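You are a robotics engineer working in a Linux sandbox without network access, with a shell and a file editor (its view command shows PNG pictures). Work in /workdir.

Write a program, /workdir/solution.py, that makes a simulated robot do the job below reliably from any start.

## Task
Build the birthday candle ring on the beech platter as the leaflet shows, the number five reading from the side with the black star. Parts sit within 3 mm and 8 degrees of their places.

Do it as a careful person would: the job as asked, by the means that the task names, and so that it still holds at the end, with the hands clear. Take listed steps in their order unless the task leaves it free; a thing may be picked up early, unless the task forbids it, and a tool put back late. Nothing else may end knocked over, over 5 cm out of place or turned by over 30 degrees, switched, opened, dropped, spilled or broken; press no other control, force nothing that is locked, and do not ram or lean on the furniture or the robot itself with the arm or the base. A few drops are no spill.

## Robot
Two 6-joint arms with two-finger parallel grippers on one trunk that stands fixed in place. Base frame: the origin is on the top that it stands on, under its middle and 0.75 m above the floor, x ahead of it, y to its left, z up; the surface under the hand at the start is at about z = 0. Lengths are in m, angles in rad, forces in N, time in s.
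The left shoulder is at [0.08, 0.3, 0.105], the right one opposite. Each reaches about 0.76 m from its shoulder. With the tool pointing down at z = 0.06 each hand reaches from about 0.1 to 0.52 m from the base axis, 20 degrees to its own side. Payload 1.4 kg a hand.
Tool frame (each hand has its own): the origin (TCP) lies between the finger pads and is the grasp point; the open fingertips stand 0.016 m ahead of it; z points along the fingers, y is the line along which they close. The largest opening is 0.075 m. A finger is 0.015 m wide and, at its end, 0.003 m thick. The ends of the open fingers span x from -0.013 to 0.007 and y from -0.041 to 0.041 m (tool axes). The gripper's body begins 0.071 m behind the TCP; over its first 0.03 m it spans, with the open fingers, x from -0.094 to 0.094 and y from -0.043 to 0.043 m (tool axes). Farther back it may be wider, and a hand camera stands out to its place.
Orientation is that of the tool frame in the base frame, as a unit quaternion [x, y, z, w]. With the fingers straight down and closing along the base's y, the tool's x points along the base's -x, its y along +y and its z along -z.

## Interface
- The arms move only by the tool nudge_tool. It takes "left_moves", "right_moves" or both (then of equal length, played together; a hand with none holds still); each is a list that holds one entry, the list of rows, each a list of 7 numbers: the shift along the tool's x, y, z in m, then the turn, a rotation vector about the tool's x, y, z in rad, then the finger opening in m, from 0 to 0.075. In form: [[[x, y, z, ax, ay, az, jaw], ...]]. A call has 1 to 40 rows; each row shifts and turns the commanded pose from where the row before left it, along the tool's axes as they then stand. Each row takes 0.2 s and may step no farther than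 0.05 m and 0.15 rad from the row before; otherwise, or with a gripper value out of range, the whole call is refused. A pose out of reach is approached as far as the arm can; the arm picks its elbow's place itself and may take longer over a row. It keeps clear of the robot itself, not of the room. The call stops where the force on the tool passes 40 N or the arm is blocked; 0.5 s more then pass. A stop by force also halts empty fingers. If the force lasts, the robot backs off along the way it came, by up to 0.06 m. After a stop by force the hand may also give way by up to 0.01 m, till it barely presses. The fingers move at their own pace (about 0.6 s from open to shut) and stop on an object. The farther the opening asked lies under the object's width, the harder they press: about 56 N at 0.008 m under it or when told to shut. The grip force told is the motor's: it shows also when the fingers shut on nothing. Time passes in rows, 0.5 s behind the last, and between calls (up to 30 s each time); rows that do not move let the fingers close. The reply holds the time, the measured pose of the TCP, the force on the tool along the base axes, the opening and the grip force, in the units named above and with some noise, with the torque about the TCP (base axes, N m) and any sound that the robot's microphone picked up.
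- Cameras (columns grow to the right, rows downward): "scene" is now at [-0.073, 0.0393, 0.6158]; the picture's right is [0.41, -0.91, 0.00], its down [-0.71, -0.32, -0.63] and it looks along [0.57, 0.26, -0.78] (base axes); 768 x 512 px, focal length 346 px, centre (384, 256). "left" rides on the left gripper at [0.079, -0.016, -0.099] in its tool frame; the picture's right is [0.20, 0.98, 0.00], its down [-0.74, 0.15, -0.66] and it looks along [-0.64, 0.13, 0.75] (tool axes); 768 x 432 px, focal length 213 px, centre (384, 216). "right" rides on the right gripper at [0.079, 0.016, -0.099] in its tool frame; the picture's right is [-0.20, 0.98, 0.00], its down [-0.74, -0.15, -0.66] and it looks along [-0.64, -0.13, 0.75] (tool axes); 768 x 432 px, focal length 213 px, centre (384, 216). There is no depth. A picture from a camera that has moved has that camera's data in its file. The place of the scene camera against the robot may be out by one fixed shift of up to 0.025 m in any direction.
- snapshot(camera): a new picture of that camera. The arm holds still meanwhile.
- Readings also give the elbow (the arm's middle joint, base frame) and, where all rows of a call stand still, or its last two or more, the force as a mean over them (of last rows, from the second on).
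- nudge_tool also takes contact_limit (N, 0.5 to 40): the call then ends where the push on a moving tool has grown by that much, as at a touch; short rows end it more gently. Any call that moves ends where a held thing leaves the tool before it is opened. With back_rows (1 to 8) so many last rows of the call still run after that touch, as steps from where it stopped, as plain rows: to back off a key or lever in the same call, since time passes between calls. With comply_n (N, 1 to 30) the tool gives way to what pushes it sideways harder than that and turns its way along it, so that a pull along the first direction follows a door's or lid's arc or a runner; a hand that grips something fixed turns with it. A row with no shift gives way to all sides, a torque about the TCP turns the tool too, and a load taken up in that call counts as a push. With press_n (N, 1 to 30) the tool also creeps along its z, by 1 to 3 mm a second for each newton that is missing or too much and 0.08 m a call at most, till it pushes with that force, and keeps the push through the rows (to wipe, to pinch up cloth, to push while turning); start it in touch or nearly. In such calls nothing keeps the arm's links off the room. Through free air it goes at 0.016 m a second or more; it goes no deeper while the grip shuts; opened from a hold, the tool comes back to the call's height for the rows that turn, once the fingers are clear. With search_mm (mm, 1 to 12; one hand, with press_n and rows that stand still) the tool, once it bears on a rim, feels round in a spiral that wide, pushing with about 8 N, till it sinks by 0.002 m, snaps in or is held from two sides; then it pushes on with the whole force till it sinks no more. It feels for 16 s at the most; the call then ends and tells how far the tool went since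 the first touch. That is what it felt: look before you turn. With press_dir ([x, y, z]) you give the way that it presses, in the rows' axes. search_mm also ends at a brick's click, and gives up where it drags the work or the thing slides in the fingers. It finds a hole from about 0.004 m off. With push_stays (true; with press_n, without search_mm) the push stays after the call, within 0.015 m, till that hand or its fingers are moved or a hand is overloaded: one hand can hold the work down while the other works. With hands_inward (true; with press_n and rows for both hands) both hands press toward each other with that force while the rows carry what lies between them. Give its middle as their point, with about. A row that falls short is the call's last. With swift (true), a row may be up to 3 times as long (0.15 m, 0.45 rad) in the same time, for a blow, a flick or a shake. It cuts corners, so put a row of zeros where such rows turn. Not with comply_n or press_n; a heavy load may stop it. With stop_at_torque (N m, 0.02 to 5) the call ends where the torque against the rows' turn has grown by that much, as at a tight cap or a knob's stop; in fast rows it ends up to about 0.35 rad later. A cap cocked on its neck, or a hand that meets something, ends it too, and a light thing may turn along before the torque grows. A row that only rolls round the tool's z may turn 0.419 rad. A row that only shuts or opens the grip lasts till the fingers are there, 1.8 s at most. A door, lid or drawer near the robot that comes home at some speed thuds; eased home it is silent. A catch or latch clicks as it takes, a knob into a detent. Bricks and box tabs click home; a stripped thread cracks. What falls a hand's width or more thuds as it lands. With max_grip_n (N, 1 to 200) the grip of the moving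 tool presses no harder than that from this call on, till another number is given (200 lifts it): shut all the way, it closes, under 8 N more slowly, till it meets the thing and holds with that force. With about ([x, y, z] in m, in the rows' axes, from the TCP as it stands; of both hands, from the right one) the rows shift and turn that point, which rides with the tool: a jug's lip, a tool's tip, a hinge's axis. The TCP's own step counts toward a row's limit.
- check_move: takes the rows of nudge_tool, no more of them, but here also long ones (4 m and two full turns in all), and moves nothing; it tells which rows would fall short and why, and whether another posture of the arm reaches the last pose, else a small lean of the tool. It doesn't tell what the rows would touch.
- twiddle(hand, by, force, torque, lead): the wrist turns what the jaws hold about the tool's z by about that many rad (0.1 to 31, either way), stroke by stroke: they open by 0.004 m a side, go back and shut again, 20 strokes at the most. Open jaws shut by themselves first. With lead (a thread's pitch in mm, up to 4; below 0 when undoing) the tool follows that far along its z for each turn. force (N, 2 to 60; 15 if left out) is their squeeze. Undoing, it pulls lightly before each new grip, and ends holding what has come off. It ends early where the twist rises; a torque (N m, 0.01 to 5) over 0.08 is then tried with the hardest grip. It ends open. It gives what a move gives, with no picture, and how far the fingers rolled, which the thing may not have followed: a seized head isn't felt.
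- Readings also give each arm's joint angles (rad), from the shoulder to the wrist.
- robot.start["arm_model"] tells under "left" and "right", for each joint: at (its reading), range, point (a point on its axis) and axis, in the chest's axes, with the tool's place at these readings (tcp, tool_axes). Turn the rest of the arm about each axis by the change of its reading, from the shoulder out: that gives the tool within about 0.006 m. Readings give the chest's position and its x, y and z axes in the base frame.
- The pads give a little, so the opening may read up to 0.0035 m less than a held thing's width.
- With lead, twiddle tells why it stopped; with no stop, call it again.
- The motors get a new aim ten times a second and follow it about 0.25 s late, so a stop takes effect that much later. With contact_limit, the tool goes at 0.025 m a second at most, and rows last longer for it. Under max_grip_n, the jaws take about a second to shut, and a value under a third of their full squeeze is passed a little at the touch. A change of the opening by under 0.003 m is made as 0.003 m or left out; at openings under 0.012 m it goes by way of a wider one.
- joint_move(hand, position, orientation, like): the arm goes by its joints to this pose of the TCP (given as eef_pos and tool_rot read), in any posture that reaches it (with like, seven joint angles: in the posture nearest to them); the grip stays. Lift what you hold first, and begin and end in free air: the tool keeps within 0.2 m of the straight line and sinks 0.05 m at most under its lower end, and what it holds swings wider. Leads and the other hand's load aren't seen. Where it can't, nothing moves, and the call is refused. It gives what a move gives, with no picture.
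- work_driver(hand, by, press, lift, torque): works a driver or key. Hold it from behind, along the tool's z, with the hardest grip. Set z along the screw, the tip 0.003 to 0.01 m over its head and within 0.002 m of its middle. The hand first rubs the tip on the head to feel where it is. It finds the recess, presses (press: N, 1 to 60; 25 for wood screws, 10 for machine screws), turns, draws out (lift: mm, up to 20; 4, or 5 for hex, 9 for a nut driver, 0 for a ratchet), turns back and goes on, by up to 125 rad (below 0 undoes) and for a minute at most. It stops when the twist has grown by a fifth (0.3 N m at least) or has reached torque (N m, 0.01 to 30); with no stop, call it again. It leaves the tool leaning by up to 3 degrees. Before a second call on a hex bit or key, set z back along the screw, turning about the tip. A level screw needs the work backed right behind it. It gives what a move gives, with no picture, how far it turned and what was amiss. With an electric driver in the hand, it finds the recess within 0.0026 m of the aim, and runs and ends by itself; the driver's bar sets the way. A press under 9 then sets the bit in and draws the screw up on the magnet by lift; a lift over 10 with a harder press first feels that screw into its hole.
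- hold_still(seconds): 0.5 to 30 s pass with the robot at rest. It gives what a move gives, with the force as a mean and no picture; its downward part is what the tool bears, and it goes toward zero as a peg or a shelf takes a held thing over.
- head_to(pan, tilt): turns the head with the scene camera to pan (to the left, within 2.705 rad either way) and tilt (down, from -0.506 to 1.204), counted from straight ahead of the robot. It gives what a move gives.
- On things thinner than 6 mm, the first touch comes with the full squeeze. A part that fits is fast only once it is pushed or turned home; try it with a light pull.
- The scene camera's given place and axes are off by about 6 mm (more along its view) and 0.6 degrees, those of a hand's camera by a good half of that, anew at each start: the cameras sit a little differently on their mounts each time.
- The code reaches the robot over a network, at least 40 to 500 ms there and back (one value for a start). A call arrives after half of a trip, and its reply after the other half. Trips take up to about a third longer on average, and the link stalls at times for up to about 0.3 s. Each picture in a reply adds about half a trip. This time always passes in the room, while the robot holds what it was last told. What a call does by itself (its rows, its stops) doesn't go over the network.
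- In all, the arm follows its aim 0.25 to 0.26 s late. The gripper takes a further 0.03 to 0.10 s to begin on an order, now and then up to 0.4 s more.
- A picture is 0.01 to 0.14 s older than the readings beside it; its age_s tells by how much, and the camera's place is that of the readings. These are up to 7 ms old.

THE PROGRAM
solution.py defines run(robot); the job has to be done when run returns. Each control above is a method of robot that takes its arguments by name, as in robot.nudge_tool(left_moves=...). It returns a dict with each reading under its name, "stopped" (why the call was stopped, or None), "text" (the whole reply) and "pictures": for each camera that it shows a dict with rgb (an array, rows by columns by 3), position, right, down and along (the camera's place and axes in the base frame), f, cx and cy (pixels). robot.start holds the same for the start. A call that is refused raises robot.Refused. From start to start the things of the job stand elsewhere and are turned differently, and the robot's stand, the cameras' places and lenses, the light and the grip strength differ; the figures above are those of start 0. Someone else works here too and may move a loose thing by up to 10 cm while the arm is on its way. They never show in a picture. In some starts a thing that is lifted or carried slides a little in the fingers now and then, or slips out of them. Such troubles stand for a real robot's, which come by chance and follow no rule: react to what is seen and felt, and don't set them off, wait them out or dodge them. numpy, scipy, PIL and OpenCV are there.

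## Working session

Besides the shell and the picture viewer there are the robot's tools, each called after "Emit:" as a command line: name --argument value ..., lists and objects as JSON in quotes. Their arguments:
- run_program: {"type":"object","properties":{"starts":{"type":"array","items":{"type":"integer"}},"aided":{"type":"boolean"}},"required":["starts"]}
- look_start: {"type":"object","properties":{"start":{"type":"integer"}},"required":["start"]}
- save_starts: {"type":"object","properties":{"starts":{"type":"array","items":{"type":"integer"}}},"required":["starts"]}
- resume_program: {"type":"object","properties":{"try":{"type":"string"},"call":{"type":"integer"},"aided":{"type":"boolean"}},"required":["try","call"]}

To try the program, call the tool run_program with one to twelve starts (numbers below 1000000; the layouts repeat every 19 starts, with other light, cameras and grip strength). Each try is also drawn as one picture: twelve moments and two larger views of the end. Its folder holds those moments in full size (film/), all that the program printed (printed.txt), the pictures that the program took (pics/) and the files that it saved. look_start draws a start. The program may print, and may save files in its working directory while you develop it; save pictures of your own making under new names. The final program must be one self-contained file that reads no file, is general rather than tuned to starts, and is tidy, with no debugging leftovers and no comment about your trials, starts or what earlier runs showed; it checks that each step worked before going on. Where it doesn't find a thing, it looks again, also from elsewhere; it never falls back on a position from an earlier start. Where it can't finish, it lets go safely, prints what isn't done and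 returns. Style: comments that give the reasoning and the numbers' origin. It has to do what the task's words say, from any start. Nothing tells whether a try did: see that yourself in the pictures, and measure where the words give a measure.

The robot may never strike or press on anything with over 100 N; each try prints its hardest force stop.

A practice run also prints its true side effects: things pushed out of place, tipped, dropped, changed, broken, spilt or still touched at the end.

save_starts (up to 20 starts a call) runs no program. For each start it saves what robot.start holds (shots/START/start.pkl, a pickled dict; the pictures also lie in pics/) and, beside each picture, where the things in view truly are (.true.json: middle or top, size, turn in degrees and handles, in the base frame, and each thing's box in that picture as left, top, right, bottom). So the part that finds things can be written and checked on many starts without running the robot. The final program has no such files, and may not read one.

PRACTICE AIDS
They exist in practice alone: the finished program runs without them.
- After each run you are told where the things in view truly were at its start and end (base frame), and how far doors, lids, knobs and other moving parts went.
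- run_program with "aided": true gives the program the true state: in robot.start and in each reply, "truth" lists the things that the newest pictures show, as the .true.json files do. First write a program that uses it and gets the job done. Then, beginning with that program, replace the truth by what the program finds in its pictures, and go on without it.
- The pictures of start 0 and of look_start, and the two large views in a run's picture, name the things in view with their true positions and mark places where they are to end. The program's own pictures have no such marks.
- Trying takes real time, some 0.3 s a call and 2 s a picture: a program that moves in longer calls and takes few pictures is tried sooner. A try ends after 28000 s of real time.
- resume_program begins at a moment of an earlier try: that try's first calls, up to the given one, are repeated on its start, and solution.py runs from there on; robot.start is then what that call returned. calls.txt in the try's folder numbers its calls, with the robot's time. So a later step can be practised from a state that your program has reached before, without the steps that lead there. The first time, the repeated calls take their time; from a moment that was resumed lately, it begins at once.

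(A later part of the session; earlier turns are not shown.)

```bash
cd /workdir && cat src/10_kin.py src/20_shapes.py src/30_models.py
```

```text
import cv2
import numpy as np
from scipy.spatial import ConvexHull
from scipy.spatial.transform import Rotation

MM = 1e-3
DEG = np.pi / 180
UP = np.array([0.0, 0.0, 1.0])
HANDS = ("left", "right")


# ======================================================================================
# Poses: 4x4 matrices, alone or in stacks
# ======================================================================================

def pose(position=(0, 0, 0), rotation=np.eye(3)):
    position, rotation = np.asarray(position, float), np.asarray(rotation, float)
    T = np.zeros(np.broadcast_shapes(position.shape[:-1], rotation.shape[:-2]) + (4, 4))
    T[..., :3, :3], T[..., :3, 3], T[..., 3, 3] = rotation, position, 1
    return T


def turn(axis, angle):
    """Rotation matrices about coordinate axis 0, 1 or 2."""
    angle = np.asarray(angle, float)
    i, j = (axis + 1) % 3, (axis + 2) % 3
    R = np.zeros(angle.shape + (3, 3))
    R[..., axis, axis] = 1
    R[..., i, i] = R[..., j, j] = np.cos(angle)
    R[..., j, i] = np.sin(angle)
    R[..., i, j] = -np.sin(angle)
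    return R


def level(x=0.0, y=0.0, z=0.0, yaw=0.0):
    return pose((x, y, z), turn(2, yaw))


def inv(T):
    Rt = np.swapaxes(T[..., :3, :3], -1, -2)
    return pose(-(Rt @ T[..., :3, 3:])[..., 0], Rt)


def apply(T, points):
    return points @ np.swapaxes(T[..., :3, :3], -1, -2) + (T[:3, 3] if T.ndim == 2 else T[..., None, :3, 3])


def rotvec(R):
    return Rotation.from_matrix(R).as_rotvec()


def tilt_of(T):
    """The angle between a pose's z axis and the vertical."""
    return np.arccos(np.clip(T[..., 2, 2], -1, 1))


def nudged(T, step):
    """T shifted by step[:3] and turned about its own origin by step[3:], in the outer frame's axes."""
    return pose(T[:3, 3] + step[:3], Rotation.from_rotvec(step[3:]).as_matrix() @ T[:3, :3])


def step_to(A, B):
    """The step for which nudged(A, step) is B."""
    return np.r_[B[:3, 3] - A[:3, 3], rotvec(B[:3, :3] @ A[:3, :3].T)]


def shifted(T, shift):
    return pose(T[..., :3, 3] + shift, T[..., :3, :3])


def yaw_of(T):
    return np.arctan2(T[..., 1, 0], T[..., 0, 0])


def wrap(angle):
    return (angle + np.pi) % (2 * np.pi) - np.pi


def unit(v):
    return v / np.maximum(np.linalg.norm(v, axis=-1, keepdims=True), 1e-12)


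def size(v):
    return np.linalg.norm(v, axis=-1)


# ======================================================================================
# The arm's kinematics. All figures are read off robot.start["arm_model"]. The six joints
# are counted so that both arms share one set of formulas: swing, shoulder, elbow, wrist
# pitch, wrist lean (0 = in the arm's plane) and roll.
# ======================================================================================

ARM_BASE = {"left": np.array([0.06, 0.3, 0.105]), "right": np.array([0.06, -0.3, 0.105])}
SHOULDER_OUT, UPPER_ARM, FOREARM, FOREARM_BEND, WRIST = 0.02, 0.264, 0.25224, -0.2402, 0.074
TOOL_FROM_WRIST = np.array([0.044, 0.0, 0.1663])
FINGERS_DOWN = np.diag([-1.0, 1.0, -1.0])
JOINT_MIN = np.array([-2.58, -1.535, 0.035, -1.535, -1.535, -2.059])
JOINT_MAX = np.array([2.58, 2.059, 3.054, 1.535, 1.535, 2.059])


def tool_axes(yaw, pitch=0.0, lean=0.0):
    """Fingers down with the camera looking along yaw; pitch tips the fingers that way, lean to the side."""
    return turn(2, yaw) @ turn(1, -np.asarray(pitch)) @ turn(0, lean) @ FINGERS_DOWN


def arm_frames(hand, q):
    """Frames of the six links, each with its origin on its joint's axis, then the tool's frame."""
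    q = np.moveaxis(np.asarray(q), -1, 0)
    swing = pose(ARM_BASE[hand], turn(2, q[0]))
    upper = swing @ pose((SHOULDER_OUT, 0, 0), turn(1, q[1]))
    fore = upper @ pose((0, 0, UPPER_ARM), turn(1, q[2] + FOREARM_BEND))
    pitch = fore @ pose((0, 0, FOREARM), turn(1, q[3] - FOREARM_BEND - np.pi))
    lean = pitch @ pose((0, 0, -WRIST), turn(0, q[4]))
    roll = lean @ pose((0, 0, 0), turn(2, q[5]))
    return swing, upper, fore, pitch, lean, roll, roll @ pose(FINGERS_DOWN @ TOOL_FROM_WRIST, FINGERS_DOWN)


def tool_pose(hand, q):
    return arm_frames(hand, q)[-1]


def joint_room(q):
    """How far (rad) joint angles stay inside their limits; < 0: out of reach. A nearly straight elbow can't
    follow small moves: its room is the reach left until it is bent by only 0.2 rad, in forearm lengths."""
    bend = np.maximum(q[..., 2] + FOREARM_BEND, 0)
    return np.minimum(np.minimum(q - JOINT_MIN, JOINT_MAX - q).min(-1), (bend ** 2 - 0.2 ** 2) / 4)


def joints_for(hand, T):
    """Elbow-up joint angles for tool poses; with a straight elbow where they are too far away."""
    R = T[..., :3, :3] @ FINGERS_DOWN
    centre = T[..., :3, 3] - T[..., :3, :3] @ TOOL_FROM_WRIST - ARM_BASE[hand]
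    swing = np.arctan2(centre[..., 1], centre[..., 0])
    R = turn(2, -swing) @ R
    lean = -np.arcsin(np.clip(R[..., 1, 2], -1, 1))
    pitch = np.arctan2(R[..., 0, 2], R[..., 2, 2])
    roll = np.arctan2(R[..., 1, 0], R[..., 1, 1])
    out = np.hypot(centre[..., 0], centre[..., 1]) - SHOULDER_OUT + WRIST * np.sin(pitch)
    high = centre[..., 2] + WRIST * np.cos(pitch)
    cos_bend = (out ** 2 + high ** 2 - UPPER_ARM ** 2 - FOREARM ** 2) / (2 * UPPER_ARM * FOREARM)
    bend = np.arccos(np.clip(cos_bend, -1, 1))
    shoulder = np.arctan2(out, high) - np.arctan2(FOREARM * np.sin(bend), UPPER_ARM + FOREARM * np.cos(bend))
    elbow = bend - FOREARM_BEND
    return np.stack([swing, shoulder, elbow, pitch + np.pi - shoulder - elbow, lean, roll], -1)


def read_pose(reply, hand):
    return pose(reply[hand + "_eef_pos"], Rotation.from_quat(reply[hand + "_tool_rot"]).as_matrix())


def rows_along(poses, jaws):
    """The rows of nudge_tool that lead from each pose to the next."""
    rows = []
    for A, B, jaw in zip(poses, poses[1:], np.broadcast_to(jaws, len(poses) - 1)):
        D = inv(A) @ B
        rows.append([float(v) for v in (*D[:3, 3], *rotvec(D[:3, :3]), jaw)])
    return rows


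def straight(A, B, max_shift=0.03, max_turn=0.12):
    """Poses on the straight way from A to B, both included."""
    step = step_to(A, B)
    count = int(max(1, np.ceil(size(step[:3]) / max_shift), np.ceil(size(step[3:]) / max_turn)))
    return [nudged(A, step * k / count) for k in range(count + 1)]


# ======================================================================================
# Shapes. Every solid is a union of prisms (flat outlines pulled along their z). One
# distance map per outline serves for hiding edges, for silhouettes and for clearances.
# ======================================================================================

def circle(radius, x=0.0, y=0.0, start=0.0, end=360.0):
    count = int(max(40, 1.2 * radius) * abs(end - start) / 360) + 1
    a = np.radians(np.linspace(start, end, count, endpoint=abs(end - start) < 360))
    return np.c_[x + radius * np.cos(a), y + radius * np.sin(a)]


def box(x0, x1, y0, y1):
    return np.array([[x0, y0], [x1, y0], [x1, y1], [x0, y1]], float)


def along_loop(loop, spacing):
    """Evenly spaced points round a closed outline, and the number of the side that each lies on."""
    sides = np.roll(loop, -1, 0) - loop
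    ends = np.cumsum(size(sides))
    run = np.arange(spacing / 2, ends[-1], spacing)
    k = np.searchsorted(ends, run)
    return loop[k] + sides[k] + unit(sides[k]) * (run - ends[k])[:, None], k


class Prism:
    """Outline, holes and heights are given in mm. sharp: which edges show in pictures.
    rounded: how far from bottom and top the edges show, where these are rounded off."""

    MARGIN = 0.02

    def __init__(self, outline, z0, z1, paint="wood", holes=(), frame=np.eye(4), sharp="top sides bottom", rounded=(0, 0)):
        self.loops = [self._wound(np.array(outline) * MM, 1)] + [self._wound(np.array(h) * MM, -1) for h in holes]
        self.low = np.r_[self.loops[0].min(0), z0 * MM]
        self.high = np.r_[self.loops[0].max(0), z1 * MM]
        self.paint, self.frame, self.to_local, self.sharp = paint, frame, inv(frame), sharp
        self.rims = (z0 + rounded[0]) * MM, (z1 - rounded[1]) * MM
        self.box = np.sort(apply(frame, np.array([self.low, self.high])), 0)
        self.cell = 0.25 * MM if (self.high - self.low).max() < 0.25 else 0.5 * MM
        self.corner = self.low[:2] - self.MARGIN
        inside = np.zeros(np.ceil((self.high[:2] + self.MARGIN - self.corner) / self.cell).astype(int)[::-1], np.uint8)
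        cv2.fillPoly(inside, [np.round((p - self.corner) / self.cell * 16).astype(np.int32) for p in self.loops], 1, shift=4)
        away, deep = (cv2.distanceTransform(m, cv2.DIST_L2, 5) for m in (1 - inside, inside))
        self.map = (away - deep + inside) * np.float32(self.cell)

    @staticmethod
    def _wound(loop, sense):
        following = np.roll(loop, -1, 0)
        area = (loop[:, 0] * following[:, 1] - loop[:, 1] * following[:, 0]).sum()
        return loop if area * sense > 0 else loop[::-1]

    def outline_distance(self, p):
        cells = (p[..., :2] - self.corner) / self.cell
        clipped = np.clip(cells, 0, np.array(self.map.shape[::-1]) - 1)
        index = (clipped + 0.5).astype(int)
        return self.map[index[..., 1], index[..., 0]] + np.abs(cells - clipped).max(-1) * self.cell

    def distance(self, points):
        p = apply(self.to_local, points)
        a, b = self.outline_distance(p), np.maximum(self.low[2] - p[..., 2], p[..., 2] - self.high[2])
        return np.where((a > 0) & (b > 0), np.hypot(a, b), np.maximum(a, b))

    def blocks(self, eye, points, skin):
        """Which of the lines from the eye to the points run deeper than skin through the prism."""
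        eye, ways = apply(self.to_local, eye), apply(self.to_local, points)
        ways -= eye
        ways[np.abs(ways) < 1e-9] = 1e-9
        low, high = np.r_[self.low[:2], self.rims[0]] + skin, np.r_[self.high[:2], self.rims[1]] - skin
        t0, t1 = (low - eye) / ways, (high - eye) / ways
        enter, leave = np.maximum(np.minimum(t0, t1).max(1), 0), np.minimum(np.maximum(t0, t1).min(1), 1)
        hit = (enter < leave) & (high[2] > low[2])
        if hit.any():
            t = enter[hit, None] + (leave - enter)[hit, None] * np.linspace(0, 1, 14)
            hit[hit] = self.outline_distance(eye + t[..., None] * ways[hit, None]).min(1) < -skin
        return hit

    def skin(self, spacing):
        """Points all over the surface."""
        rims = [along_loop(loop, spacing)[0] for loop in self.loops] + [self.loops[0][::len(self.loops[0]) // 16 + 1]]
        grid = np.mgrid[self.low[0]:self.high[0]:spacing, self.low[1]:self.high[1]:spacing].reshape(2, -1).T
        heights = np.linspace(self.low[2], self.high[2], int((self.high[2] - self.low[2]) / spacing) + 2)
        layers = [(np.vstack(rims), heights), (grid[self.outline_distance(grid) < 0], heights[[0, -1]])]
        return apply(self.frame, np.vstack([np.c_[flat, np.full(len(flat), z)] for flat, zs in layers for z in zs]))

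    def edges(self, spacing):
        """Rows of: point, direction, the normals of the two faces that meet there, 1 if they meet at a corner."""
        rows = []

        def add(points, direction, first, second, corner):
            columns = np.broadcast_arrays(points, direction, first, second)
            rows.append(np.c_[np.hstack(columns), np.full(len(points), corner)])

        z0, z1 = self.rims
        for loop in self.loops:
            along = unit(np.c_[np.roll(loop, -1, 0) - loop, np.zeros(len(loop))])
            outward = np.cross(along, UP)
            flat, k = along_loop(loop, spacing)
            points = np.c_[flat, np.zeros(len(k))]
            if "top" in self.sharp:
                add(points + z1 * UP, along[k], UP, outward[k], 1)
            if "bottom" in self.sharp:
                add(points + z0 * UP, along[k], -UP, outward[k], 1)
            heights = np.arange(z0 + spacing / 2, z1, spacing)[:, None]
            for k, bend in enumerate(np.cross(np.roll(along, 1, 0), along)[:, 2]):
                if "sides" in self.sharp and bend > 0 and len(heights):
                    add(np.r_[loop[k], 0] + heights * UP, UP, outward[k - 1], outward[k], bend > 0.65)
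        rows = np.vstack(rows) if rows else np.zeros((0, 13))
        rows[:, :12] = (rows[:, :12].reshape(-1, 3) @ self.frame[:3, :3].T).reshape(-1, 12)
        rows[:, :3] += self.frame[:3, 3]
        return rows


class Cone(Prism):
    """A candle's tip. Its edges are the cone's; as a solid it counts as a thin core."""

    def __init__(self, radius, z0, z1, paint):
        super().__init__(circle(radius / 4), z0, z1, paint)
        self.foot = np.insert(circle(radius), 2, z0, axis=1) * MM

    def edges(self, spacing):
        ways = self.high * UP - self.foot
        normals = unit(np.cross(ways, np.roll(ways, -1, 0)))
        return np.vstack([np.c_[self.foot + t * ways, unit(ways), np.roll(normals, 1, 0), normals, 0 * ways[:, 0]]
                          for t in np.linspace(0.1, 0.65, 6)])


class Shape:
    def __init__(self, prisms, spacing=1 * MM):
        self.prisms = prisms
        rows = []
        for prism in prisms:
            edges = prism.edges(spacing)
            probe = edges[:, :3] + 0.3 * MM * (edges[:, 6:9] + edges[:, 9:12])
            for other in prisms:  # an edge inside a neighbour, or flush with it, doesn't show
                if other is not prism:
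                    keep = other.distance(probe) > 0.38 * MM
                    edges, probe = edges[keep], probe[keep]
            rows.append(edges)
        rows = np.vstack(rows)
        self.points, self.directions, self.first, self.second = (rows[:, k:k + 3] for k in (0, 3, 6, 9))
        self.corner = rows[:, 12] > 0
        self.low, self.high = np.min([p.box[0] for p in prisms], 0), np.max([p.box[1] for p in prisms], 0)
        self.middle, self.radius = (self.low + self.high) / 2, size(self.high - self.low) / 2

    def distance(self, points, far=1.0):
        """Distances from the surface (negative inside); those over `far` are not worked out."""
        distances = np.full(len(points), far)
        for prism in self.prisms:
            near = ((points > prism.box[0] - far) & (points < prism.box[1] + far)).all(1)
            distances[near] = np.minimum(distances[near], prism.distance(points[near]))
        return distances

    def blocks(self, eye, points, skin=0.35 * MM):
        ways = unit(points - eye)
        near = np.flatnonzero(size(np.cross(self.middle - eye, ways)) < self.radius + abs(skin))
        hidden = np.zeros(len(points), bool)
        for prism in self.prisms:
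            if len(near):
                hit = prism.blocks(eye, points[near], skin)
                hidden[near[hit]] = True
                near = near[~hit]
        return hidden


class Hull:
    """A convex solid through the given corners (mm)."""

    def __init__(self, corners):
        self.planes = np.unique(ConvexHull(np.array(corners) * MM).equations.round(6), axis=0)

    def blocks(self, eye, points, margin):
        outside = self.planes[:, :3] @ eye + self.planes[:, 3] - margin
        rates = (points - eye) @ self.planes[:, :3].T
        crossing = -outside / np.where(np.abs(rates) < 1e-9, 1e-9, rates)
        enter, leave = np.where(rates < 0, crossing, 0).max(1), np.where(rates >= 0, crossing, 1).min(1)
        return enter < np.minimum(leave, 1)


class Body:
    """A shape that stands somewhere."""

    def __init__(self, shape, T):
        self.shape, self.pose = shape, T

    @property
    def middle(self):
        return apply(self.pose, self.shape.middle)

    def distance(self, points, far=1.0):
        return self.shape.distance(apply(inv(self.pose), points), far)

    def blocks(self, eye, points):
        to_local = inv(self.pose)
        return self.shape.blocks(apply(to_local, eye), apply(to_local, points))


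# ======================================================================================
# The kit and its parts. Sizes (mm) were measured by fitting these models to hand-camera
# pictures from many sides. The program works in the kit's frame: origin on the table
# under the platter's middle, x away from the black star, y to the left, z up.
# ======================================================================================

BOARD_TOP, PLATTER_TOP, SLOT_TOP, PEG_TOP, QUARTER_THICK = 11.0, 29.2, 41.1, 34.2, 18.0
RING_RADIUS = 83.0      # pegs below and holes above share this circle, 45 degrees apart
QUARTER_OUT = 76.0      # a quarter's own origin lies this far from its arc's centre, under its centroid
STEM = 10.0             # cups and figures stand on round stems of this length
BORE = 14.0             # how deep a candle goes into its cup


def on_ring(degrees, radius=RING_RADIUS):
    return radius * np.cos(degrees * DEG), radius * np.sin(degrees * DEG)


def slot_frame(x, y, z0, z1, rim):
    return Prism(box(-5 - rim, 5 + rim, -15 - rim, 15 + rim) + (x, y), z0, z1, sharp="top sides",
                 holes=[box(-5.25, 5.25, -15.25, 15.25) + (x, y)])


def rack(outline, top, holes, radius):
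    return Prism(outline, BOARD_TOP, top, holes=[circle(radius, *hole) for hole in holes], sharp="top sides")


CUP_RACK, CANDLE_RACK = [(-110, 102 + 54 * k) for k in range(5)], [(-66, -140 - 44 * k) for k in range(5)]
FIGURE_RACK, FIVE_RACK = [(-132, -170 - 73 * k) for k in range(3)], [(-132, -95)]
BOARD = Body(Shape([
    Prism(box(-159.7, 139.3, -339.5, 339.5), 0, BOARD_TOP, sharp="top"),
    slot_frame(*FIVE_RACK[0], BOARD_TOP, 22.2, 5.7),
    rack(box(-124.7, -95.2, 85.1, 334.7), 21.2, CUP_RACK, 8.3),
    rack(box(-78.7, -53.3, -330.8, -125.2), 27, CANDLE_RACK, 6.7),
    rack(box(-146.7, -117.3, -332.4, -153.3), 21, FIGURE_RACK, 8.4),
], spacing=1.5 * MM), np.eye(4))
STAR = np.array([on_ring(36 * k, 5.4 if k % 2 else 12.8) for k in range(10)]) + (-42, 0)
PLATTER = Shape([
    Prism(circle(110), BOARD_TOP, PLATTER_TOP, sharp="top", rounded=(0, 1.8)),
    Prism(STAR, PLATTER_TOP - 0.4, PLATTER_TOP + 0.4, sharp="top"),
    slot_frame(0, 0, PLATTER_TOP, SLOT_TOP, 6.4),
    *[Prism(circle(7.9, *on_ring(22.5 + 45 * k)), PLATTER_TOP, PEG_TOP, sharp="top") for k in range(8)],
], spacing=1.5 * MM)
KIT = [BOARD, Body(PLATTER, np.eye(4))]   # as it is handed over; the platter lies loose and may shift

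# Flat figures are drawn as seen from the front (the star's side): u to the right, v up.
UPRIGHT = pose(rotation=[[0, 0, -1], [-1, 0, 0], [0, 1, 0]])
ACROSS_FACES, ACROSS_SIDES = turn(2, 90 * DEG), np.eye(3)   # frames whose y is the fingers' closing line
ON_BACK, ON_FRONT, ON_HEAD = turn(1, 90 * DEG), turn(1, -90 * DEG), turn(1, 180 * DEG)


def mirrored(half):
    half = np.array(half, float)
    return np.r_[half, (half * (-1, 1))[half[:, 0] > 0][::-1]]


def flat(outline, thickness, paint="wood"):
    return Prism(outline, -thickness / 2, thickness / 2, paint, frame=UPRIGHT)


class Kind:
    """One kind of part. Its own z points up when it is in place, with the origin in its foot.
    rests: how it can stand or lie on a flat top, the upright way first.
    grips: where the pads may take it: (point in mm, frame whose y they close along, width in mm, cost).
    rack: the holes (mm) that are meant to hold it on the board.
    turns: in how many steps of a full turn about z it looks the same (24 stands for round)."""

    def __init__(self, name, paint, prisms, rests, grips, turns, rack=()):
        self.name, self.paint, self.shape, self.grips, self.turns = name, paint, Shape(prisms), grips, turns
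        self.spins = pose(rotation=turn(2, np.arange(turns) * 2 * np.pi / turns))
        self.skin = np.vstack([prism.skin(3 * MM) for prism in prisms])
        points = np.random.default_rng(0).uniform(self.shape.low, self.shape.high, (4000, 3))
        depth = np.min([prism.distance(points) for prism in prisms if prism.paint == paint], 0)
        self.core = points[depth < -1.5 * MM][:80]   # well inside the painted volume
        self.rests = [self.resting(R) for R in rests]
        self.leanings = [self.resting(turn(1, a * DEG)) for a in range(15, 180 if turns > 1 else 360, 15)]
        self.seats = [level(x * MM, y * MM, BOARD_TOP * MM) for x, y in rack]

    def alike(self, T, like):
        """Of the poses in which the part looks as it does at T, the one that is nearest to `like`."""
        R = T[:3, :3].T @ like[:3, :3]
        angle, step = np.arctan2(R[1, 0] - R[0, 1], R[0, 0] + R[1, 1]), 2 * np.pi / self.turns
        return T @ level(yaw=angle if self.turns > 2 else step * round(angle / step))

    def resting(self, R):
        """The pose with this attitude that has the middle over the origin and the lowest point at z = 0."""
        return pose((*-(R @ self.shape.middle)[:2], -(self.skin @ R[2]).min()), R)


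def quarter(paint):
    arcs = np.r_[circle(100, -QUARTER_OUT, 0, -44.4, 44.4), circle(66.1, -QUARTER_OUT, 0, 44.4, -44.4)]
    holes = [circle(8.15, *np.subtract(on_ring(a), (QUARTER_OUT, 0))) for a in (-22.5, 22.5)]
    grips = [((*np.subtract(on_ring(a, 83), (QUARTER_OUT, 0)), 10), turn(2, (90 + a) * DEG), 34, abs(a) / 20)
             for a in (0, -12, 12)]
    return Kind(paint + " quarter", paint, [Prism(arcs, 0, QUARTER_THICK, paint, holes, rounded=(0.9, 0))], [np.eye(3)], grips, 1)


def stem(paint):
    return Prism(circle(7.8), 0, STEM, paint, rounded=(1.2, 0))


def figure(name, paint, outline, thickness, widest):
    prisms = [flat(outline, thickness, paint), Prism(circle(11), STEM, 14, rounded=(0.8, 0)), stem("wood")]
    grips = [((0, 0, 27), ACROSS_FACES, thickness, 0), ((0, 0, 36), ACROSS_FACES, thickness, 0.3),
             ((0, 0, widest[0]), ACROSS_SIDES, widest[1], 3)]
    return Kind(name, paint, prisms, [np.eye(3), turn(1, 97 * DEG)], grips, 2, FIGURE_RACK)   # the collar props it


PETALS = np.array([(13.1 + 6.6 * abs(np.cos(3 * a))) * np.array([np.sin(a), np.cos(a)]) + (0, 30.5)
                   for a in np.arange(-160, 161, 5) * DEG])
DIGIT = np.r_[[(-14.6, 44.5), (-14.6, 77.9), (15.8, 77.9), (15.8, 68.4), (-5.4, 68.4)],
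              circle(18.8, -0.9, 37.2, 103, -154), circle(9.1, -0.9, 37.2, -154, 125)]

RED, YELLOW, BLUE, GREEN = QUARTERS = [quarter(paint) for paint in ("red", "yellow", "blue", "green")]
HEART = figure("heart", "pink", mirrored([(2, 14), (11.2, 23.8), (17, 29.5), (19.5, 34.8), (20.1, 37.5), (18.7, 42.1),
                                          (14.9, 45.7), (11.1, 46.9), (6.8, 46.7), (3.2, 44.4), (0, 39.8)]), 12, (37, 40))
TREE = figure("tree", "teal", mirrored([(18.5, 14.7), (6.7, 27.5), (13.5, 27.5), (3.9, 39.5), (8.5, 39.5), (0, 52.2)]),
              11.7, (16, 37))
FLOWER = figure("flower", "orange", np.r_[PETALS, [(5, 14), (-5, 14)]], 11.5, (40, 35))
FIVE = Kind("five", "purple",
            [flat(DIGIT, 11.7, "purple"), flat(box(-19, 19, 13.7, 19.9), 13.7), flat(box(-14.5, 14.5, 0, 13.7), 9)],
            [np.eye(3), ON_BACK, ON_FRONT],
            [((0, 0, 48), ACROSS_FACES, 11.7, 0), ((0, 0, 54), ACROSS_FACES, 11.7, 0.3),
             ((0, -0.6, 73), ACROSS_SIDES, 30.4, 3), ((0, 0, 18), ACROSS_SIDES, 38, 3.5)], 1, FIVE_RACK)
CUP = Kind("cup", "brass", [Prism(circle(12), STEM, 26.2, "brass", [circle(6.1)], rounded=(0.7, 0)), stem("brass")],
           [np.eye(3), ON_BACK, ON_HEAD], [((0, 0, 19.5), ACROSS_SIDES, 24, 0)], 24, CUP_RACK)
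CANDLE = Kind("candle", "wax", [Prism(circle(6.1), 0, 65.8, "wax", sharp="sides bottom"), Cone(6.1, 65.8, 75, "wax")],
              [np.eye(3), ON_BACK], [((0, 0, 38), ACROSS_SIDES, 12, 0), ((0, 0, 54), ACROSS_SIDES, 12, 0.4)], 24,
              CANDLE_RACK)


class Part(Body):
    def __init__(self, kind, T):
        super().__init__(kind.shape, T)
        self.kind, self.place = kind, None   # place: the Place that it has been put in


class Place:
    """Where a part is to go: at `seat` on the thing in the place `on`, or in the kit's frame.
    depth: how far (mm) the part sinks from the first touch of the rims until it is home."""

    def __init__(self, name, kind, seat, depth, on=None):
        self.name, self.kind, self.seat, self.depth, self.on, self.part = name, kind, seat, depth * MM, on, None

    @property
    def pose(self):
        return self.on.part.pose @ self.seat if self.on else self.seat

    @property
    def is_open(self):
        return self.part is None and self.on.part is not None

    def takes(self, T):
        """Whether a part at T is in this place: within two thirds of the 3 mm and 8 degrees allowed."""
        miss = step_to(T, self.kind.alike(self.pose, T))
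        return size(miss[:3]) < 2 * MM and size(miss[3:]) < 5.3 * DEG


def leaflet_steps(platter):
    """The places in the order of the leaflet's steps 2 to 7; step 1 is the bare platter. Angles count
    to the left from the side opposite the star."""
    base = Place("platter", None, np.eye(4), 0)
    base.part = platter
    ring = {a: Place(kind.name, kind, level(*np.multiply(on_ring(a, QUARTER_OUT), MM), PLATTER_TOP * MM, a * DEG),
                     PEG_TOP - PLATTER_TOP, base) for kind, a in ((RED, 45), (YELLOW, -45), (BLUE, 135), (GREEN, -135))}

    def hole(kind, a):
        middle = min(ring, key=lambda b: abs(a - b))
        x, y = on_ring(a - middle)
        seat = level(*np.array([x - QUARTER_OUT, y, QUARTER_THICK - STEM]) * MM, -middle * DEG)   # parallel to the five
        return Place(f"{kind.name} at {a} degrees", kind, seat, STEM, ring[middle])

    five = Place("five", FIVE, level(z=PLATTER_TOP * MM), SLOT_TOP - PLATTER_TOP, base)
    cups = [hole(CUP, a) for a in (22.5, -22.5, 67.5, -67.5, -157.5)]
    figures = [hole(FLOWER, 157.5), hole(TREE, -112.5), hole(HEART, 112.5)]
    candles = [Place("candle in the " + cup.name, CANDLE, level(z=(26 - BORE) * MM), BORE, cup) for cup in cups]
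    return [*ring.values(), five, *cups, *figures, *candles]


# ======================================================================================
# The hand and the arm as solids, measured from the cameras' pictures of each other.
# ======================================================================================

OPEN = 0.075
MOUNT = {"left": pose(np.array([79.06, -16.47, -100.0]) * MM, Rotation.from_rotvec([-0.5997, -0.4871, 1.3038]).as_matrix()),
         "right": pose(np.array([79.12, 16.33, -98.6]) * MM, Rotation.from_rotvec([-0.5142, -0.6323, 1.6894]).as_matrix())}

# A finger is a wedge with a flat front. Sections across it (tool axes, mm): z, x of its back, thickness.
FINGER_FRONT = 6.7
FINGER = np.array([(15.9, -4.7, 2.55), (0, -18.5, 5.3), (-11, -28.5, 7.3), (-38, -53.3, 18.6), (-45, -70, 24),
                   (-52, -90, 28), (-72, -97, 28)])
FINGER_HULLS = [Hull([(x, w, z) for z, back, thick in FINGER[k:k + 2] for x in (FINGER_FRONT, back) for w in (0, thick)])
                for k in range(len(FINGER) - 1)]
PALM_HULL = Hull([(x, y, z) for x in (-97, 13) for y in (-47, 47) for z in (-57, -190)])


def finger_balls():
    """Rows of x, y, z, radius on the finger at +y, less than a candle's width apart. The radius is the
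    room that the finger needs: 2 mm at the tip, more higher up, where a lean of the hand tells more."""
    balls = []
    for z in (15.9, 11, 5, -2, -10, -19, -28, -38, -46, -54, -66):
        back, thick = (np.interp(-z, -FINGER[:, 0], FINGER[:, k]) for k in (1, 2))
        balls += [(x, w, z, 2 + 0.06 * (15.9 - z)) for w in np.linspace(0, thick, 2 + (thick > 15))
                  for x in np.linspace(back, FINGER_FRONT, int((FINGER_FRONT - back) / (9 - z / 5)) + 2)]
    return np.array(balls) * MM


FINGER_BALLS = finger_balls()
PALM_BALLS = np.array([(x, y, -80, 28) for x in (-77, -44, -11) for y in (-26, 0, 26)]          # rails
                      + [(-44, 0, z, 38) for z in (-115, -145, -175)]                           # motors
                      + [(x, 0, -114, 18) for x in (10, 35, 60)]) * MM                          # camera stalk


def ball_row(start, end, radius):
    centres = np.linspace(start, end, int(size(np.subtract(end, start)) / 35) + 2)
    return np.c_[centres, np.full(len(centres), radius)] * MM


# Balls in the frames of arm_frames: column, upper arm, forearm and wrist.
LINK_BALLS = [ball_row((0, 0, -85), (0, 0, -50), 38),
              np.r_[ball_row((0, 0, 0), (0, 0, 25), 44), ball_row((0, 0, 70), (0, 0, 220), 32)],
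              np.r_[ball_row((0, 0, 0), (-60, 0, 10), 48), ball_row((-47, 0, 60), (-9, 0, 215), 35)],
              np.r_[ball_row((0, 0, 0), (0, 0, -25), 42), ball_row((55, 0, -74), (0, 0, -74), 42)]]
POLE = Shape([Prism(circle(65, -10, 0), 0, 700)], spacing=0.02)   # the head's, in the base frame


def hand_balls(hand, jaw):
    """Rows of x, y, z, radius in the tool's frame."""
    finger = FINGER_BALLS + (0, jaw / 2, 0, 0)
    camera = np.r_[MOUNT[hand][:3, 3] + (0.01, 0, -0.011), 0.025]
    return np.vstack([finger, finger * (1, -1, 1, 1), PALM_BALLS, camera])


def moved_balls(T, balls):
    centres = apply(T, balls[:, :3])
    return np.concatenate([centres, np.broadcast_to(balls[:, 3:], centres.shape[:-1] + (1,))], -1)


def pair_clearance(a, b):
    """The least gap between two sets of balls; the first may be a stack of sets."""
    squares = (a[..., :3] ** 2).sum(-1)[..., None] + (b[..., :3] ** 2).sum(-1)[..., None, :]
    squares = squares - 2 * a[..., :3] @ np.swapaxes(b[..., :3], -1, -2)
    return (np.sqrt(np.maximum(squares, 0)) - a[..., 3:] - b[..., None, :, 3]).min((-1, -2))
```

```bash
cd /workdir && cat src/40_vision.py src/45_finding.py
```

```text
# ======================================================================================
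# Pictures. Poses are measured by sliding a model's edges onto the picture's edges. That
# is good to a fraction of a pixel, and a pixel is 0.6 mm at the fingertips.
# ======================================================================================

def camera_of(picture):
    u, _, v = np.linalg.svd(np.array([picture["right"], picture["down"], picture["along"]]).T)
    return pose(picture["position"], u @ v)


class View:
    """A picture, its camera's pose and what the robot hides in it: the arms' balls and, for a
    hand's camera, that hand (mount: the camera in the tool's frame, gap: between its fingers)."""

    def __init__(self, picture, camera, balls=np.zeros((0, 4)), mount=None, gap=OPEN):
        self.rgb, self.f, self.centre = picture["rgb"], picture["f"], np.array([picture["cx"], picture["cy"]]) - 0.5
        self.camera, self.balls, self.mount, self.gap = camera, balls, mount, gap
        smooth = cv2.GaussianBlur(self.rgb.astype(np.float32), (0, 0), 0.6)
        grey = smooth.mean(2, keepdims=True)
        self.image = grey + np.float32(1.8) * (smooth - grey)   # colour counts for more than shading
        # The lens's blur, from how much steeper the strongest edges are than after a blur of 2 pixels;
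        # 1 is the usual lens, for which they are 2.8 times as steep.
        steep, soft = (np.hypot(*np.gradient(g)) for g in (grey[..., 0], cv2.GaussianBlur(grey, (0, 0), 1.9)))
        ratio = np.median((cv2.dilate(steep, np.ones((3, 3))) / (soft + 1e-3))[soft >= np.percentile(soft, 98)])
        self.blur = float(np.sqrt((2.8 ** 2 - 1) / (np.clip(ratio, 1.8, 3.2) ** 2 - 1)))

    @property
    def eye(self):
        return self.camera[:3, 3]

    def project(self, points):
        local = (points - self.eye) @ self.camera[:3, :3]
        return self.centre + self.f * local[..., :2] / np.maximum(local[..., 2:], 1e-4)

    def rays(self, pixels):
        flat = (pixels - self.centre) / self.f
        return np.concatenate([flat, np.ones_like(flat[..., :1])], -1) @ self.camera[:3, :3].T

    def inside(self, pixels):
        return ((pixels > 3) & (pixels < np.array(self.rgb.shape[1::-1]) - 4)).all(-1)

    def shows(self, points, bodies=()):
        """Which points are in the picture, and hidden neither by the robot nor by one of the bodies."""
        shown = self.inside(self.project(points))
        ways, centres = points[shown] - self.eye, self.balls[:, :3] - self.eye
        along = np.clip(unit(ways) @ centres.T, 0, size(ways)[:, None])
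        nearest = (centres ** 2).sum(1) - 2 * along * (unit(ways) @ centres.T) + along ** 2
        shown[shown] = (nearest > self.balls[:, 3] ** 2).all(1)
        if self.mount is not None:
            eye, local = self.mount[:3, 3], apply(self.mount @ inv(self.camera), points[shown])
            hidden = PALM_HULL.blocks(eye, local, 0)
            for side in (1, -1):
                flip, out = np.array([1, side, 1]), np.array([0, self.gap / 2, 0])
                for hull in FINGER_HULLS:
                    hidden |= hull.blocks(eye * flip - out, local * flip - out, 1.2 * MM)
            shown[shown] = ~hidden
        for body in bodies:
            if shown.any():
                shown[shown] = ~body.blocks(self.eye, points[shown])
        return shown

    def edges_of(self, body, others, spacing=2):
        """Points, `spacing` pixels apart, and directions of the body's edges that can be seen."""
        shape = body.shape
        towards = apply(inv(body.pose), self.eye) - shape.points
        first, second = (towards * shape.first).sum(1) > 0, (towards * shape.second).sum(1) > 0
        k = np.flatnonzero((first != second) | (first & second & shape.corner))
        points = apply(body.pose, shape.points[k])
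        cells = (np.clip(self.project(points), -9, 999) // spacing).astype(int)
        _, single = np.unique(cells @ (1, 1024), return_index=True)
        single = single[self.shows(points[single], [body, *(b for b in others if b is not body)])]
        return points[single], shape.directions[k[single]] @ body.pose[:3, :3].T

    def sample(self, image, pixels):
        columns, rows = np.moveaxis(pixels.astype(np.float32), -1, 0)
        return cv2.remap(image, columns, rows, cv2.INTER_LINEAR, borderMode=cv2.BORDER_REPLICATE)

    def match(self, points, directions, reach):
        """For each model edge: how many pixels aside the picture's likeliest edge lies (within about
        `reach`), how clear it is (0 to 1), and the pixels that the model's edge moves for each metre."""
        pixels = self.project(points)
        along = unit(self.project(points + 1e-4 * directions) - pixels)
        across = along[:, ::-1] * (1, -1)
        steps = np.arange(-np.ceil(2 * reach) - 1, np.ceil(2 * reach) + 1.1, 0.5)
        lines = pixels[:, None] + steps[:, None] * across[:, None]
        profile = sum(self.sample(self.image, lines + k * along[:, None]) for k in (-1, 0, 1)) / 3
        slope = size(profile[:, 2:] - profile[:, :-2])
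        peaks = (slope[:, 1:-1] >= slope[:, :-2]) & (slope[:, 1:-1] > slope[:, 2:])
        merit = peaks * np.sqrt(slope[:, 1:-1]) * np.exp(-0.5 * (steps[2:-2] / reach) ** 2)
        row, k = np.arange(len(points)), merit.argmax(1) + 1
        before, top, after = slope[row, k - 1], slope[row, k], slope[row, k + 1]
        offsets = steps[k + 1] + np.clip(0.25 * (before - after) / np.minimum(before - 2 * top + after, -1e-6), -0.3, 0.3)
        # Grain and noise give slopes of up to 4 % of the brightness a pixel, clear edges 19 % and more.
        clear = np.clip((self.blur * top / (profile[row, k + 1].mean(1) + 25) - 0.04) / 0.15, 0, 1) * peaks.any(1)
        local = (points - self.eye) @ self.camera[:3, :3]
        rates = np.c_[across, -(across * local[:, :2]).sum(1) / local[:, 2]] * self.f / local[:, 2:]
        return offsets, clear, rates @ self.camera[:3, :3].T


class Fit:
    """Moves a rigid set of edges from `start` until they lie on the pictures' edges.
    sights: (view, points, directions), as the edges stand at `start`.
    guess, trust: the pose expected and its inverse covariance (for steps as in `nudged`).
    reaches: the search widths in pixels, one for each round.
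    Gives pose, support (the share of the edges that found a clear match), count and information."""

    def __init__(self, sights, start, guess, trust, reaches):
        sights = [sight for sight in sights if len(sight[1])]
        self.pose, self.support, self.information = start, 0.0, np.zeros((6, 6))
        self.count = sum(len(points) for _, points, _ in sights)
        for reach in reaches if sights else ():
            moved, rows = self.pose @ inv(start), []
            for view, points, directions in sights:
                points = apply(moved, points)
                offsets, clear, rates = view.match(points, directions @ moved[:3, :3].T, reach)
                rows.append(np.c_[rates, np.cross(points - self.pose[:3, 3], rates), offsets, clear])
            rows = np.vstack(rows)
            J, offsets, clear = rows[:, :6], rows[:, 6], rows[:, 7]
            pull, weights = trust @ step_to(self.pose, guess), clear
            for _ in range(5):   # matches that disagree with the rest lose their weight
                self.information = (J.T * weights) @ J * (2 / reach) ** 2
                step = np.linalg.solve(self.information + trust, J.T @ (weights * offsets) * (2 / reach) ** 2 + pull)
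                misses = offsets - J @ step
                weights = clear / (1 + (misses / (0.4 * reach)) ** 2) ** 2
            self.pose = nudged(self.pose, step)
            self.support = float(np.mean(clear * np.exp(-0.5 * (misses / 0.6) ** 2)))


def trust_of(shift, turning):
    """Inverse covariance from standard deviations: mm along and degrees about the three axes."""
    return np.diag(np.r_[np.broadcast_to(shift, 3) * MM, np.broadcast_to(turning, 3) * DEG] ** -2.0)


COARSE, FINE = (10, 8, 6, 4, 3), (2.5, 2, 1.5, 1.5)


def landmarks(platter):
    """Two sets of pairs of points: inside and outside the board's rim; beside and on the star and the slot."""
    loop = BOARD.shape.prisms[0].loops[0]
    rim, side = along_loop(loop, 0.025)
    inward = unit(np.roll(loop, -1, 0) - loop)[side, ::-1] * (-1, 1)
    across = [(np.c_[rim + d * inward, np.full(len(rim), BOARD_TOP * MM)], np.c_[rim - d * inward, np.zeros(len(rim))])
              for d in (2 * MM, 7 * MM, 18 * MM)]
    dark = np.repeat([(*STAR.mean(0), PLATTER_TOP), (0, 0, SLOT_TOP)], 6, axis=0)
    beside = dark + np.array([(*on_ring(a, 20), 0) for a in range(0, 720, 60)])
    return np.concatenate(across, 1), apply(platter.pose, np.array([beside, dark]) * MM)


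def likely_cameras(view, platter, covariance, rng):
    """Poses, best first, under which the board's rim parts yellowish wood from grey and star and slot fall
    on black. That works from 40 pixels off, where the edges alone would lock onto the wrong neighbours."""
    rgb = np.log(cv2.GaussianBlur(view.rgb.astype(np.float32), (0, 0), 1.5) + 20)
    cues = [rgb[..., 1] - rgb[..., 2], rgb.mean(2) / 2]
    steps, root = np.zeros((1, 6)), np.linalg.cholesky(covariance)
    for spread in (1.5, 0.7, 0.5, 0.3, 0.2, 0.1):   # each round scatters about the best of the round before
        steps = steps[rng.integers(0, min(len(steps), 40), 800)] + spread * rng.normal(size=(800, 6))
        moves = steps @ root.T
        cameras = pose(view.eye + moves[:, :3], Rotation.from_rotvec(moves[:, 3:]).as_matrix() @ view.camera[:3, :3])
        merit = -0.25 * (steps ** 2).sum(1)
        for cue, pairs in zip(cues, landmarks(platter)):
            local = np.array([apply(inv(cameras), points) for points in pairs])
            pixels = view.centre + view.f * local[..., :2] / np.maximum(local[..., 2:], 1e-4)
            contrast = np.clip(view.sample(cue, pixels[0]) - view.sample(cue, pixels[1]), -0.3, 0.3)
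            merit += (contrast * view.inside(pixels).all(0)).sum(1)
        order = np.argsort(-merit)
        steps = steps[order]
    return cameras[order]


def locate_camera(view, bodies, covariance, good_enough, held=None):
    """Corrects the view's camera by the edges of the bodies (board, platter, parts); covariance is that of its
    present pose. Starts afresh from other likely poses until the support is good enough. Returns the best Fit."""
    guess, trust, rng = view.camera, np.linalg.inv(covariance), np.random.default_rng(0)
    standing = [body for body in bodies if body is not held]

    def fitted(camera, reaches, spacing):
        view.camera = camera
        edges = [np.vstack(column) for column in zip(*(view.edges_of(body, bodies, spacing) for body in standing))]
        # Fit moves the edges, so the camera's prior and result are turned round.
        fit = Fit([(view, *edges)], camera, camera @ inv(guess) @ camera, trust, reaches)
        fit.pose, view.camera = camera @ inv(fit.pose) @ camera, guess
        return fit

    best = fitted(guess, COARSE[2:] + FINE[1:3], 5)
    for _ in range(3):
        if best.support < good_enough:
            starts = likely_cameras(view, bodies[1], covariance, rng)[:40:10]
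            fits = [fitted(start, COARSE[2:] + FINE[1:3], 5) for start in starts]
            best = max(best, *fits, key=lambda fit: fit.support)
    best = fitted(best.pose, FINE, 3)
    view.camera = best.pose
    return best


def finger_edges(mount, gap):
    """Points and directions, in the tool's frame, of the fingers' outlines as their camera sees them."""
    points, directions = [], []
    for side in (1, -1):
        lines = [[(FINGER_FRONT, thick, z) for z, _, thick in FINGER[[0, 2, 3]]]]
        if gap / 2 - side * mount[1, 3] > 0.006:   # the camera looks onto this finger's pad
            lines.append([(FINGER_FRONT, 0, 15.9), (-4.7, 0, 15.9), (-18.5, 0, 0), (-36.8, 1.35, -20), (-53.3, 2.5, -38)])
        for line in lines:
            line = (np.array(line) * MM + (0, gap / 2, 0)) * (1, side, 1)
            for a, b in zip(line, line[1:]):
                points.append(a + np.linspace(0.12, 0.88, 8)[:, None] * (b - a))
                directions.append(np.tile(unit(b - a), (8, 1)))
    return np.vstack(points), np.vstack(directions)


# ======================================================================================
# Finding parts. Several pictures vote on where in space each paint is; the poses that fill
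# those places best are then fitted by their edges, and the edges decide.
# ======================================================================================

# Colours are taken as log(red/green) and log(green/blue), which light and shade leave alone. A camera's
# cast is taken out by the board, which lies at BOARD_COLOUR from grey. Paints: hue and its spread
# (degrees) and distance from grey, as measured in the hand cameras' pictures.
BOARD_COLOUR = np.array([0.17, 0.32])
PAINTS = {"red": (-4, 7, 1.2), "orange": (41, 5, 0.95), "brass": (71, 5, 0.86), "wax": (71.5, 3, 0.37),
          "yellow": (81, 4, 1.25), "green": (148, 9, 0.88), "teal": (177, 9, 0.85), "blue": (214, 9, 0.82),
          "purple": (297, 9, 0.78), "pink": (328, 8, 1.02)}
BOARD_POINTS = np.mgrid[-0.15:0.135:0.01, -0.33:0.335:0.01, 0.011:0.012].reshape(3, -1).T


class Colours:
    """How much each pixel of a located view looks like each paint, from 0 to 1."""

    def __init__(self, view, bodies, cast):
        logs = np.log(cv2.GaussianBlur(view.rgb.astype(np.float32), (0, 0), 0.7) + 8)
        chroma = logs[..., :2] - logs[..., 1:]
        board = view.project(BOARD_POINTS[view.shows(BOARD_POINTS, bodies)])
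        self.cast = np.median(view.sample(chroma, board[None])[0], 0) - BOARD_COLOUR if len(board) > 150 else cast
        self.strength, self.hue = cv2.cartToPolar(*(chroma[..., k] - np.float32(self.cast[k]) for k in (0, 1)))

    def __getitem__(self, paint):
        hue, spread, strength = PAINTS[paint]
        off = (wrap(self.hue - hue * DEG) / (spread * DEG)) ** 2 + ((self.strength / strength - 1) / 0.22) ** 2
        return np.minimum(1.5 * np.exp(-0.5 * off), 1)


def sharpness(view, points):
    """1 where a pixel covers 1.2 mm or less, falling off with the pixel's area."""
    return np.minimum(1.2 * MM * view.f / size(points - view.eye), 1) ** 2


def presence(part, view, bodies):
    """How much of the part is in sight (weighed by sharpness), and how much of that shows its paint."""
    points = apply(part.pose, part.kind.core)
    points = points[view.shows(points, [body for body in bodies if body is not part])]
    if not len(points):
        return 0.0, 0.0
    paint = view.sample(view.colours[part.kind.paint], view.project(points)[None]).mean()
    return len(points) / len(part.kind.core) * sharpness(view, part.middle), paint


def fit_part(part, views, bodies, trust, reaches, guess=None):
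    sights = [(view, *view.edges_of(part, bodies)) for view in views]
    centre = pose(part.shape.middle)   # turning about the middle keeps shift and turn apart
    fit = Fit(sights, part.pose @ centre, (part.pose if guess is None else guess) @ centre, trust, reaches)
    fit.pose, fit.askew = fit.pose @ inv(centre), False
    return fit


def height_map(points, bodies, margin):
    """The height of the top that lies under each point, at least `margin` inside that top's outline."""
    heights = np.zeros(len(points))
    for body in bodies:
        for prism in body.shape.prisms:
            inside = prism.outline_distance(apply(inv(body.pose), points)) < -margin
            heights = np.maximum(heights, inside * (body.pose[2, 3] + prism.box[1, 2]))
    return heights


def floors_among(bodies):
    return [body for body in bodies if not isinstance(body, Part) or body.kind in QUARTERS and body.place]


LYING_FLAT = trust_of((2, 2, 0.2), (0.2, 0.2, 4))
SEATED = trust_of((0.7, 0.7, 0.2), (0.7, 0.7, 4))   # a part has some play in its hole


def drop(kind, T, bodies):
    """How far a part would sink straight down; a stem finds its hole from some millimetres off."""
    for seat in kind.seats:
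        if tilt_of(T) < 10 * DEG and size((T - seat)[:2, 3]) < 4 * MM:
            return T[2, 3] - seat[2, 3]
    skin = apply(T, kind.skin)
    return (skin[:, 2] - height_map(skin, floors_among(bodies), 2 * MM)).min()


def at_rest(part, bodies):
    """The pose nearest to the part's in which it rests flat on whatever is under it."""
    kind = part.kind
    T, rest = max(((T, rest) for T in part.pose @ kind.spins for rest in kind.rests), key=lambda p: p[0][2, :3] @ p[1][2, :3])
    R = T[:3, :3] @ rest[:3, :3].T
    T = level(*part.middle[:2], 0, np.arctan2(R[1, 0] - R[0, 1], R[0, 0] + R[1, 1])) @ rest
    return shifted(T, -drop(kind, T, bodies) * UP)


def refit(part, views, bodies, reaches):
    """Fits a loose part near its present pose. It is taken to rest flat, unless it fits clearly better
    askew and then touches the ground."""
    others = [body for body in bodies if body is not part]
    part.pose = fit_part(part, views, bodies, trust_of((5, 5, 2), (3, 3, 10)), reaches).pose
    askew = fit_part(part, views, bodies, trust_of((3, 3, 2), (4, 4, 5)), FINE)
    fit = askew
    for _ in range(2):   # the first round may shift it over a hole or an edge
        fit = fit_part(Part(part.kind, at_rest(Part(part.kind, fit.pose), bodies)), views, others, LYING_FLAT, FINE[1:])
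    if askew.support > fit.support + 0.07 and abs(tilt_of(askew.pose) - tilt_of(fit.pose)) > 2.5 * DEG \
            and abs(drop(part.kind, askew.pose, bodies)) < 4 * MM:
        fit = askew
    part.pose, fit.askew = part.kind.alike(fit.pose, part.pose), fit is askew
    return fit


def is_free(kind, poses, bodies):
    """Which of the poses don't run into another part."""
    points = apply(poses, kind.core[::4])
    free = np.ones(len(poses), bool)
    for body in bodies:
        if isinstance(body, Part):
            near = size(points[:, 0] - body.middle) < body.shape.radius + 2 * kind.shape.radius
            inside = body.distance(points[near].reshape(-1, 3), 0.005).reshape(-1, points.shape[1]) < 0
            free[near] &= inside.mean(1) < 0.12
    return free


class Votes:
    """The share of the pictures that show each paint at each voxel over and around the board."""

    STEP, CORNER = 0.005, np.array([-0.32, -0.43, 0.0025])
    VOXELS = (np.stack(np.mgrid[:106, :172, :20], -1) * STEP + CORNER).astype(np.float32)

    def __init__(self, paints):
        self.views, self.seen = [], np.zeros(self.VOXELS.shape[:3], np.float32)
        self.sums = {paint: self.seen.copy() for paint in paints}

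    def add(self, view):
        height, width = view.rgb.shape[:2]
        rays = view.rays(np.stack(np.meshgrid(np.arange(2, width, 4), np.arange(2, height, 4)), -1).reshape(-1, 2))
        ground = view.eye + rays * (view.eye[2] - 0.03) / np.maximum(-rays[:, 2:], 0.05)
        free = cv2.resize(view.shows(ground).reshape(height // 4, -1).astype(np.float32), (width, height))
        voxels = self.VOXELS.reshape(len(self.VOXELS), -1, 3)
        pixels = view.project(voxels).astype(np.float32)
        weights = (view.sample(free, pixels) * sharpness(view, voxels)).reshape(self.seen.shape)
        self.seen += weights
        for paint, total in self.sums.items():
            total += weights * view.sample(view.colours[paint], pixels).reshape(self.seen.shape)
        self.views.append(view)

    def share(self, paint, points):
        index = np.clip(((points - self.CORNER) / self.STEP + 0.5).astype(int), 0, np.array(self.seen.shape) - 1)
        index = tuple(np.moveaxis(index, -1, 0))
        return self.sums[paint][index] / (self.seen[index] + 0.05)

    def guesses(self, kind, rests, spots):
        """Poses at the spots, in every turn of the rests, with the share of their volume that has the kind's paint."""
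        poses = []
        for rest in rests:
            yaws = np.arange(0, 360 / (kind.turns if abs(rest[2, 2]) > 0.99 else 1), 15) * DEG
            turned = (pose(spots[:, None], turn(2, yaws)) @ rest).reshape(-1, 4, 4)
            poses.append(turned[self.share(kind.paint, apply(turned, kind.core[::8])).mean(1) > 0.25])
        poses = np.concatenate(poses)
        return poses[np.argsort(-self.share(kind.paint, apply(poses, kind.core)).mean(1))]

    def find(self, kind, count, bodies, seats):
        """Up to `count` parts of the kind that aren't among the bodies yet. The seats are tried first,
        as wax and brass stand out little from wood."""
        found = []
        for seat in seats:
            part, others = Part(kind, seat), bodies + found
            fit = fit_part(part, self.best_views(part, others), others, SEATED, (3,) + FINE)
            found += self.accepted(kind, [fit], others, 0.35 if kind.turns > 2 else 0.55)
        marked = (self.sums[kind.paint] > 0.5 * (self.seen + 0.05)).any(2).astype(np.uint8)
        spots = self.VOXELS[cv2.dilate(marked, np.ones((3, 3), np.uint8)) > 0, 0] * (1, 1, 0)
        spots = np.unique(np.vstack([spots + height_map(spots, floors_among(bodies), margin)[:, None] * UP
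                                     for margin in (-0.004, 0.004)]), axis=0)
        poses = self.guesses(kind, kind.rests, spots) if len(found) < count else []
        for _ in range(count + 6):
            if len(found) < count and len(poses):
                poses = poses[is_free(kind, poses, bodies + found)]
            if len(found) >= count or not len(poses):
                break
            middles = apply(poses, kind.shape.middle[None])[:, 0]
            here = size(middles - middles[0]) < 0.8 * kind.shape.radius
            fits = self.fits(kind, poses[here], bodies + found)
            if kind not in QUARTERS and 0.25 < max(fit.support for fit in fits) < 0.6:   # it may lean on something
                near = spots[size((spots - middles[0])[:, :2]) < kind.shape.radius]
                fits += self.fits(kind, self.guesses(kind, kind.leanings, near), bodies + found)
            found += self.accepted(kind, fits, bodies + found, 0.45)
            poses = poses[~here]
        return found[:count]

    def best_views(self, part, bodies):
        return sorted(self.views, key=lambda view: -presence(part, view, bodies)[0])[:4]

    def fits(self, kind, poses, bodies):
        """Edge fits from the first poses of several attitudes."""
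        fits, views = [], len(poses) and self.best_views(Part(kind, poses[0]), bodies)
        while len(poses) and len(fits) < 10 and not (fits and fits[-1].support > 0.75 and kind is not CUP):
            fits.append(refit(Part(kind, poses[0]), views, bodies, (6, 5, 4, 3, 2.5)))
            alike = np.einsum("nij,sij->ns", poses[:, :3, :3], (poses[0] @ kind.spins)[:, :3, :3]).max(1)
            poses = poses[alike < 1 + 2 * np.cos((10 if len(fits) < 3 else 35) * DEG)]
        return fits

    def accepted(self, kind, fits, bodies, least_support):
        """The part of the best fit, in a list, if edges and paint both bear it out."""
        fit = max(fits, key=lambda fit: (fit.support - 0.08 * fit.askew) * fit.count ** 0.3)
        part = Part(kind, fit.pose)
        sight, paint = np.array([presence(part, view, bodies) for view in self.best_views(part, bodies)]).T
        part.fit, part.paint = fit, sight @ paint / max(sight.sum(), 1e-6)
        painted = sight @ paint / (sight.sum() + 0.1)   # wax takes on its neighbours' colours, so edges may make up for it
        sure = fit.support > least_support + 0.08 * fit.askew and painted > (0.35 if fit.support < 0.68 else 0.1)
        return [part] if sure and is_free(kind, part.pose[None], bodies)[0] else []


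# The leaflet leans back by 30 degrees. Its origin is the middle of its foot; u runs to the right, v up the sheet (mm).
LEANING = pose(rotation=turn(1, 30 * DEG))
LEAFLET = Shape([Prism(box(-210, 210, 0, 308), -60, 0, frame=UPRIGHT)], spacing=0.02)
PICTURES = [(u, v) for u in (-135, 0, 135) for v in (50, 135, 223)]


def find_leaflet(views):
    """The leaflet behind the board, by its nine coloured pictures on white paper; None if they don't match."""
    rings = [np.vstack([circle(1)[::4] * radius + middle for middle in PICTURES]) for radius in (28, 41)]
    points = [apply(LEANING @ UPRIGHT, np.insert(ring, 2, 0, axis=1) * MM) for ring in rings]
    cues = [cv2.GaussianBlur(np.minimum(view.colours.strength, 0.3), (0, 0), 1) / 0.3 for view in views]
    best = level(0.2, -0.05)
    for step, counts in ((8 * MM, (8, 18, 5)), (1.5 * MM, (6, 5, 6))):
        grid = np.stack(np.meshgrid(*(np.arange(-n, n + 1) for n in counts)), -1).reshape(-1, 3) * step
        poses, middles, total, seen = best @ pose(grid * (1, 1, 0), turn(2, grid[:, 2] / 0.16)), apply(best, points[0]), 0, 1
        for view, cue in zip(views, cues):
            weights = view.shows(middles) * sharpness(view, middles)
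            inner, outer = (view.sample(cue, view.project(apply(poses, ring))) for ring in points)
            total, seen = total + (inner - outer) @ weights, seen + weights.sum()
        best = poses[total.argmax()]
    return Body(LEAFLET, best @ LEANING) if total.max() > 0.33 * seen else None
```

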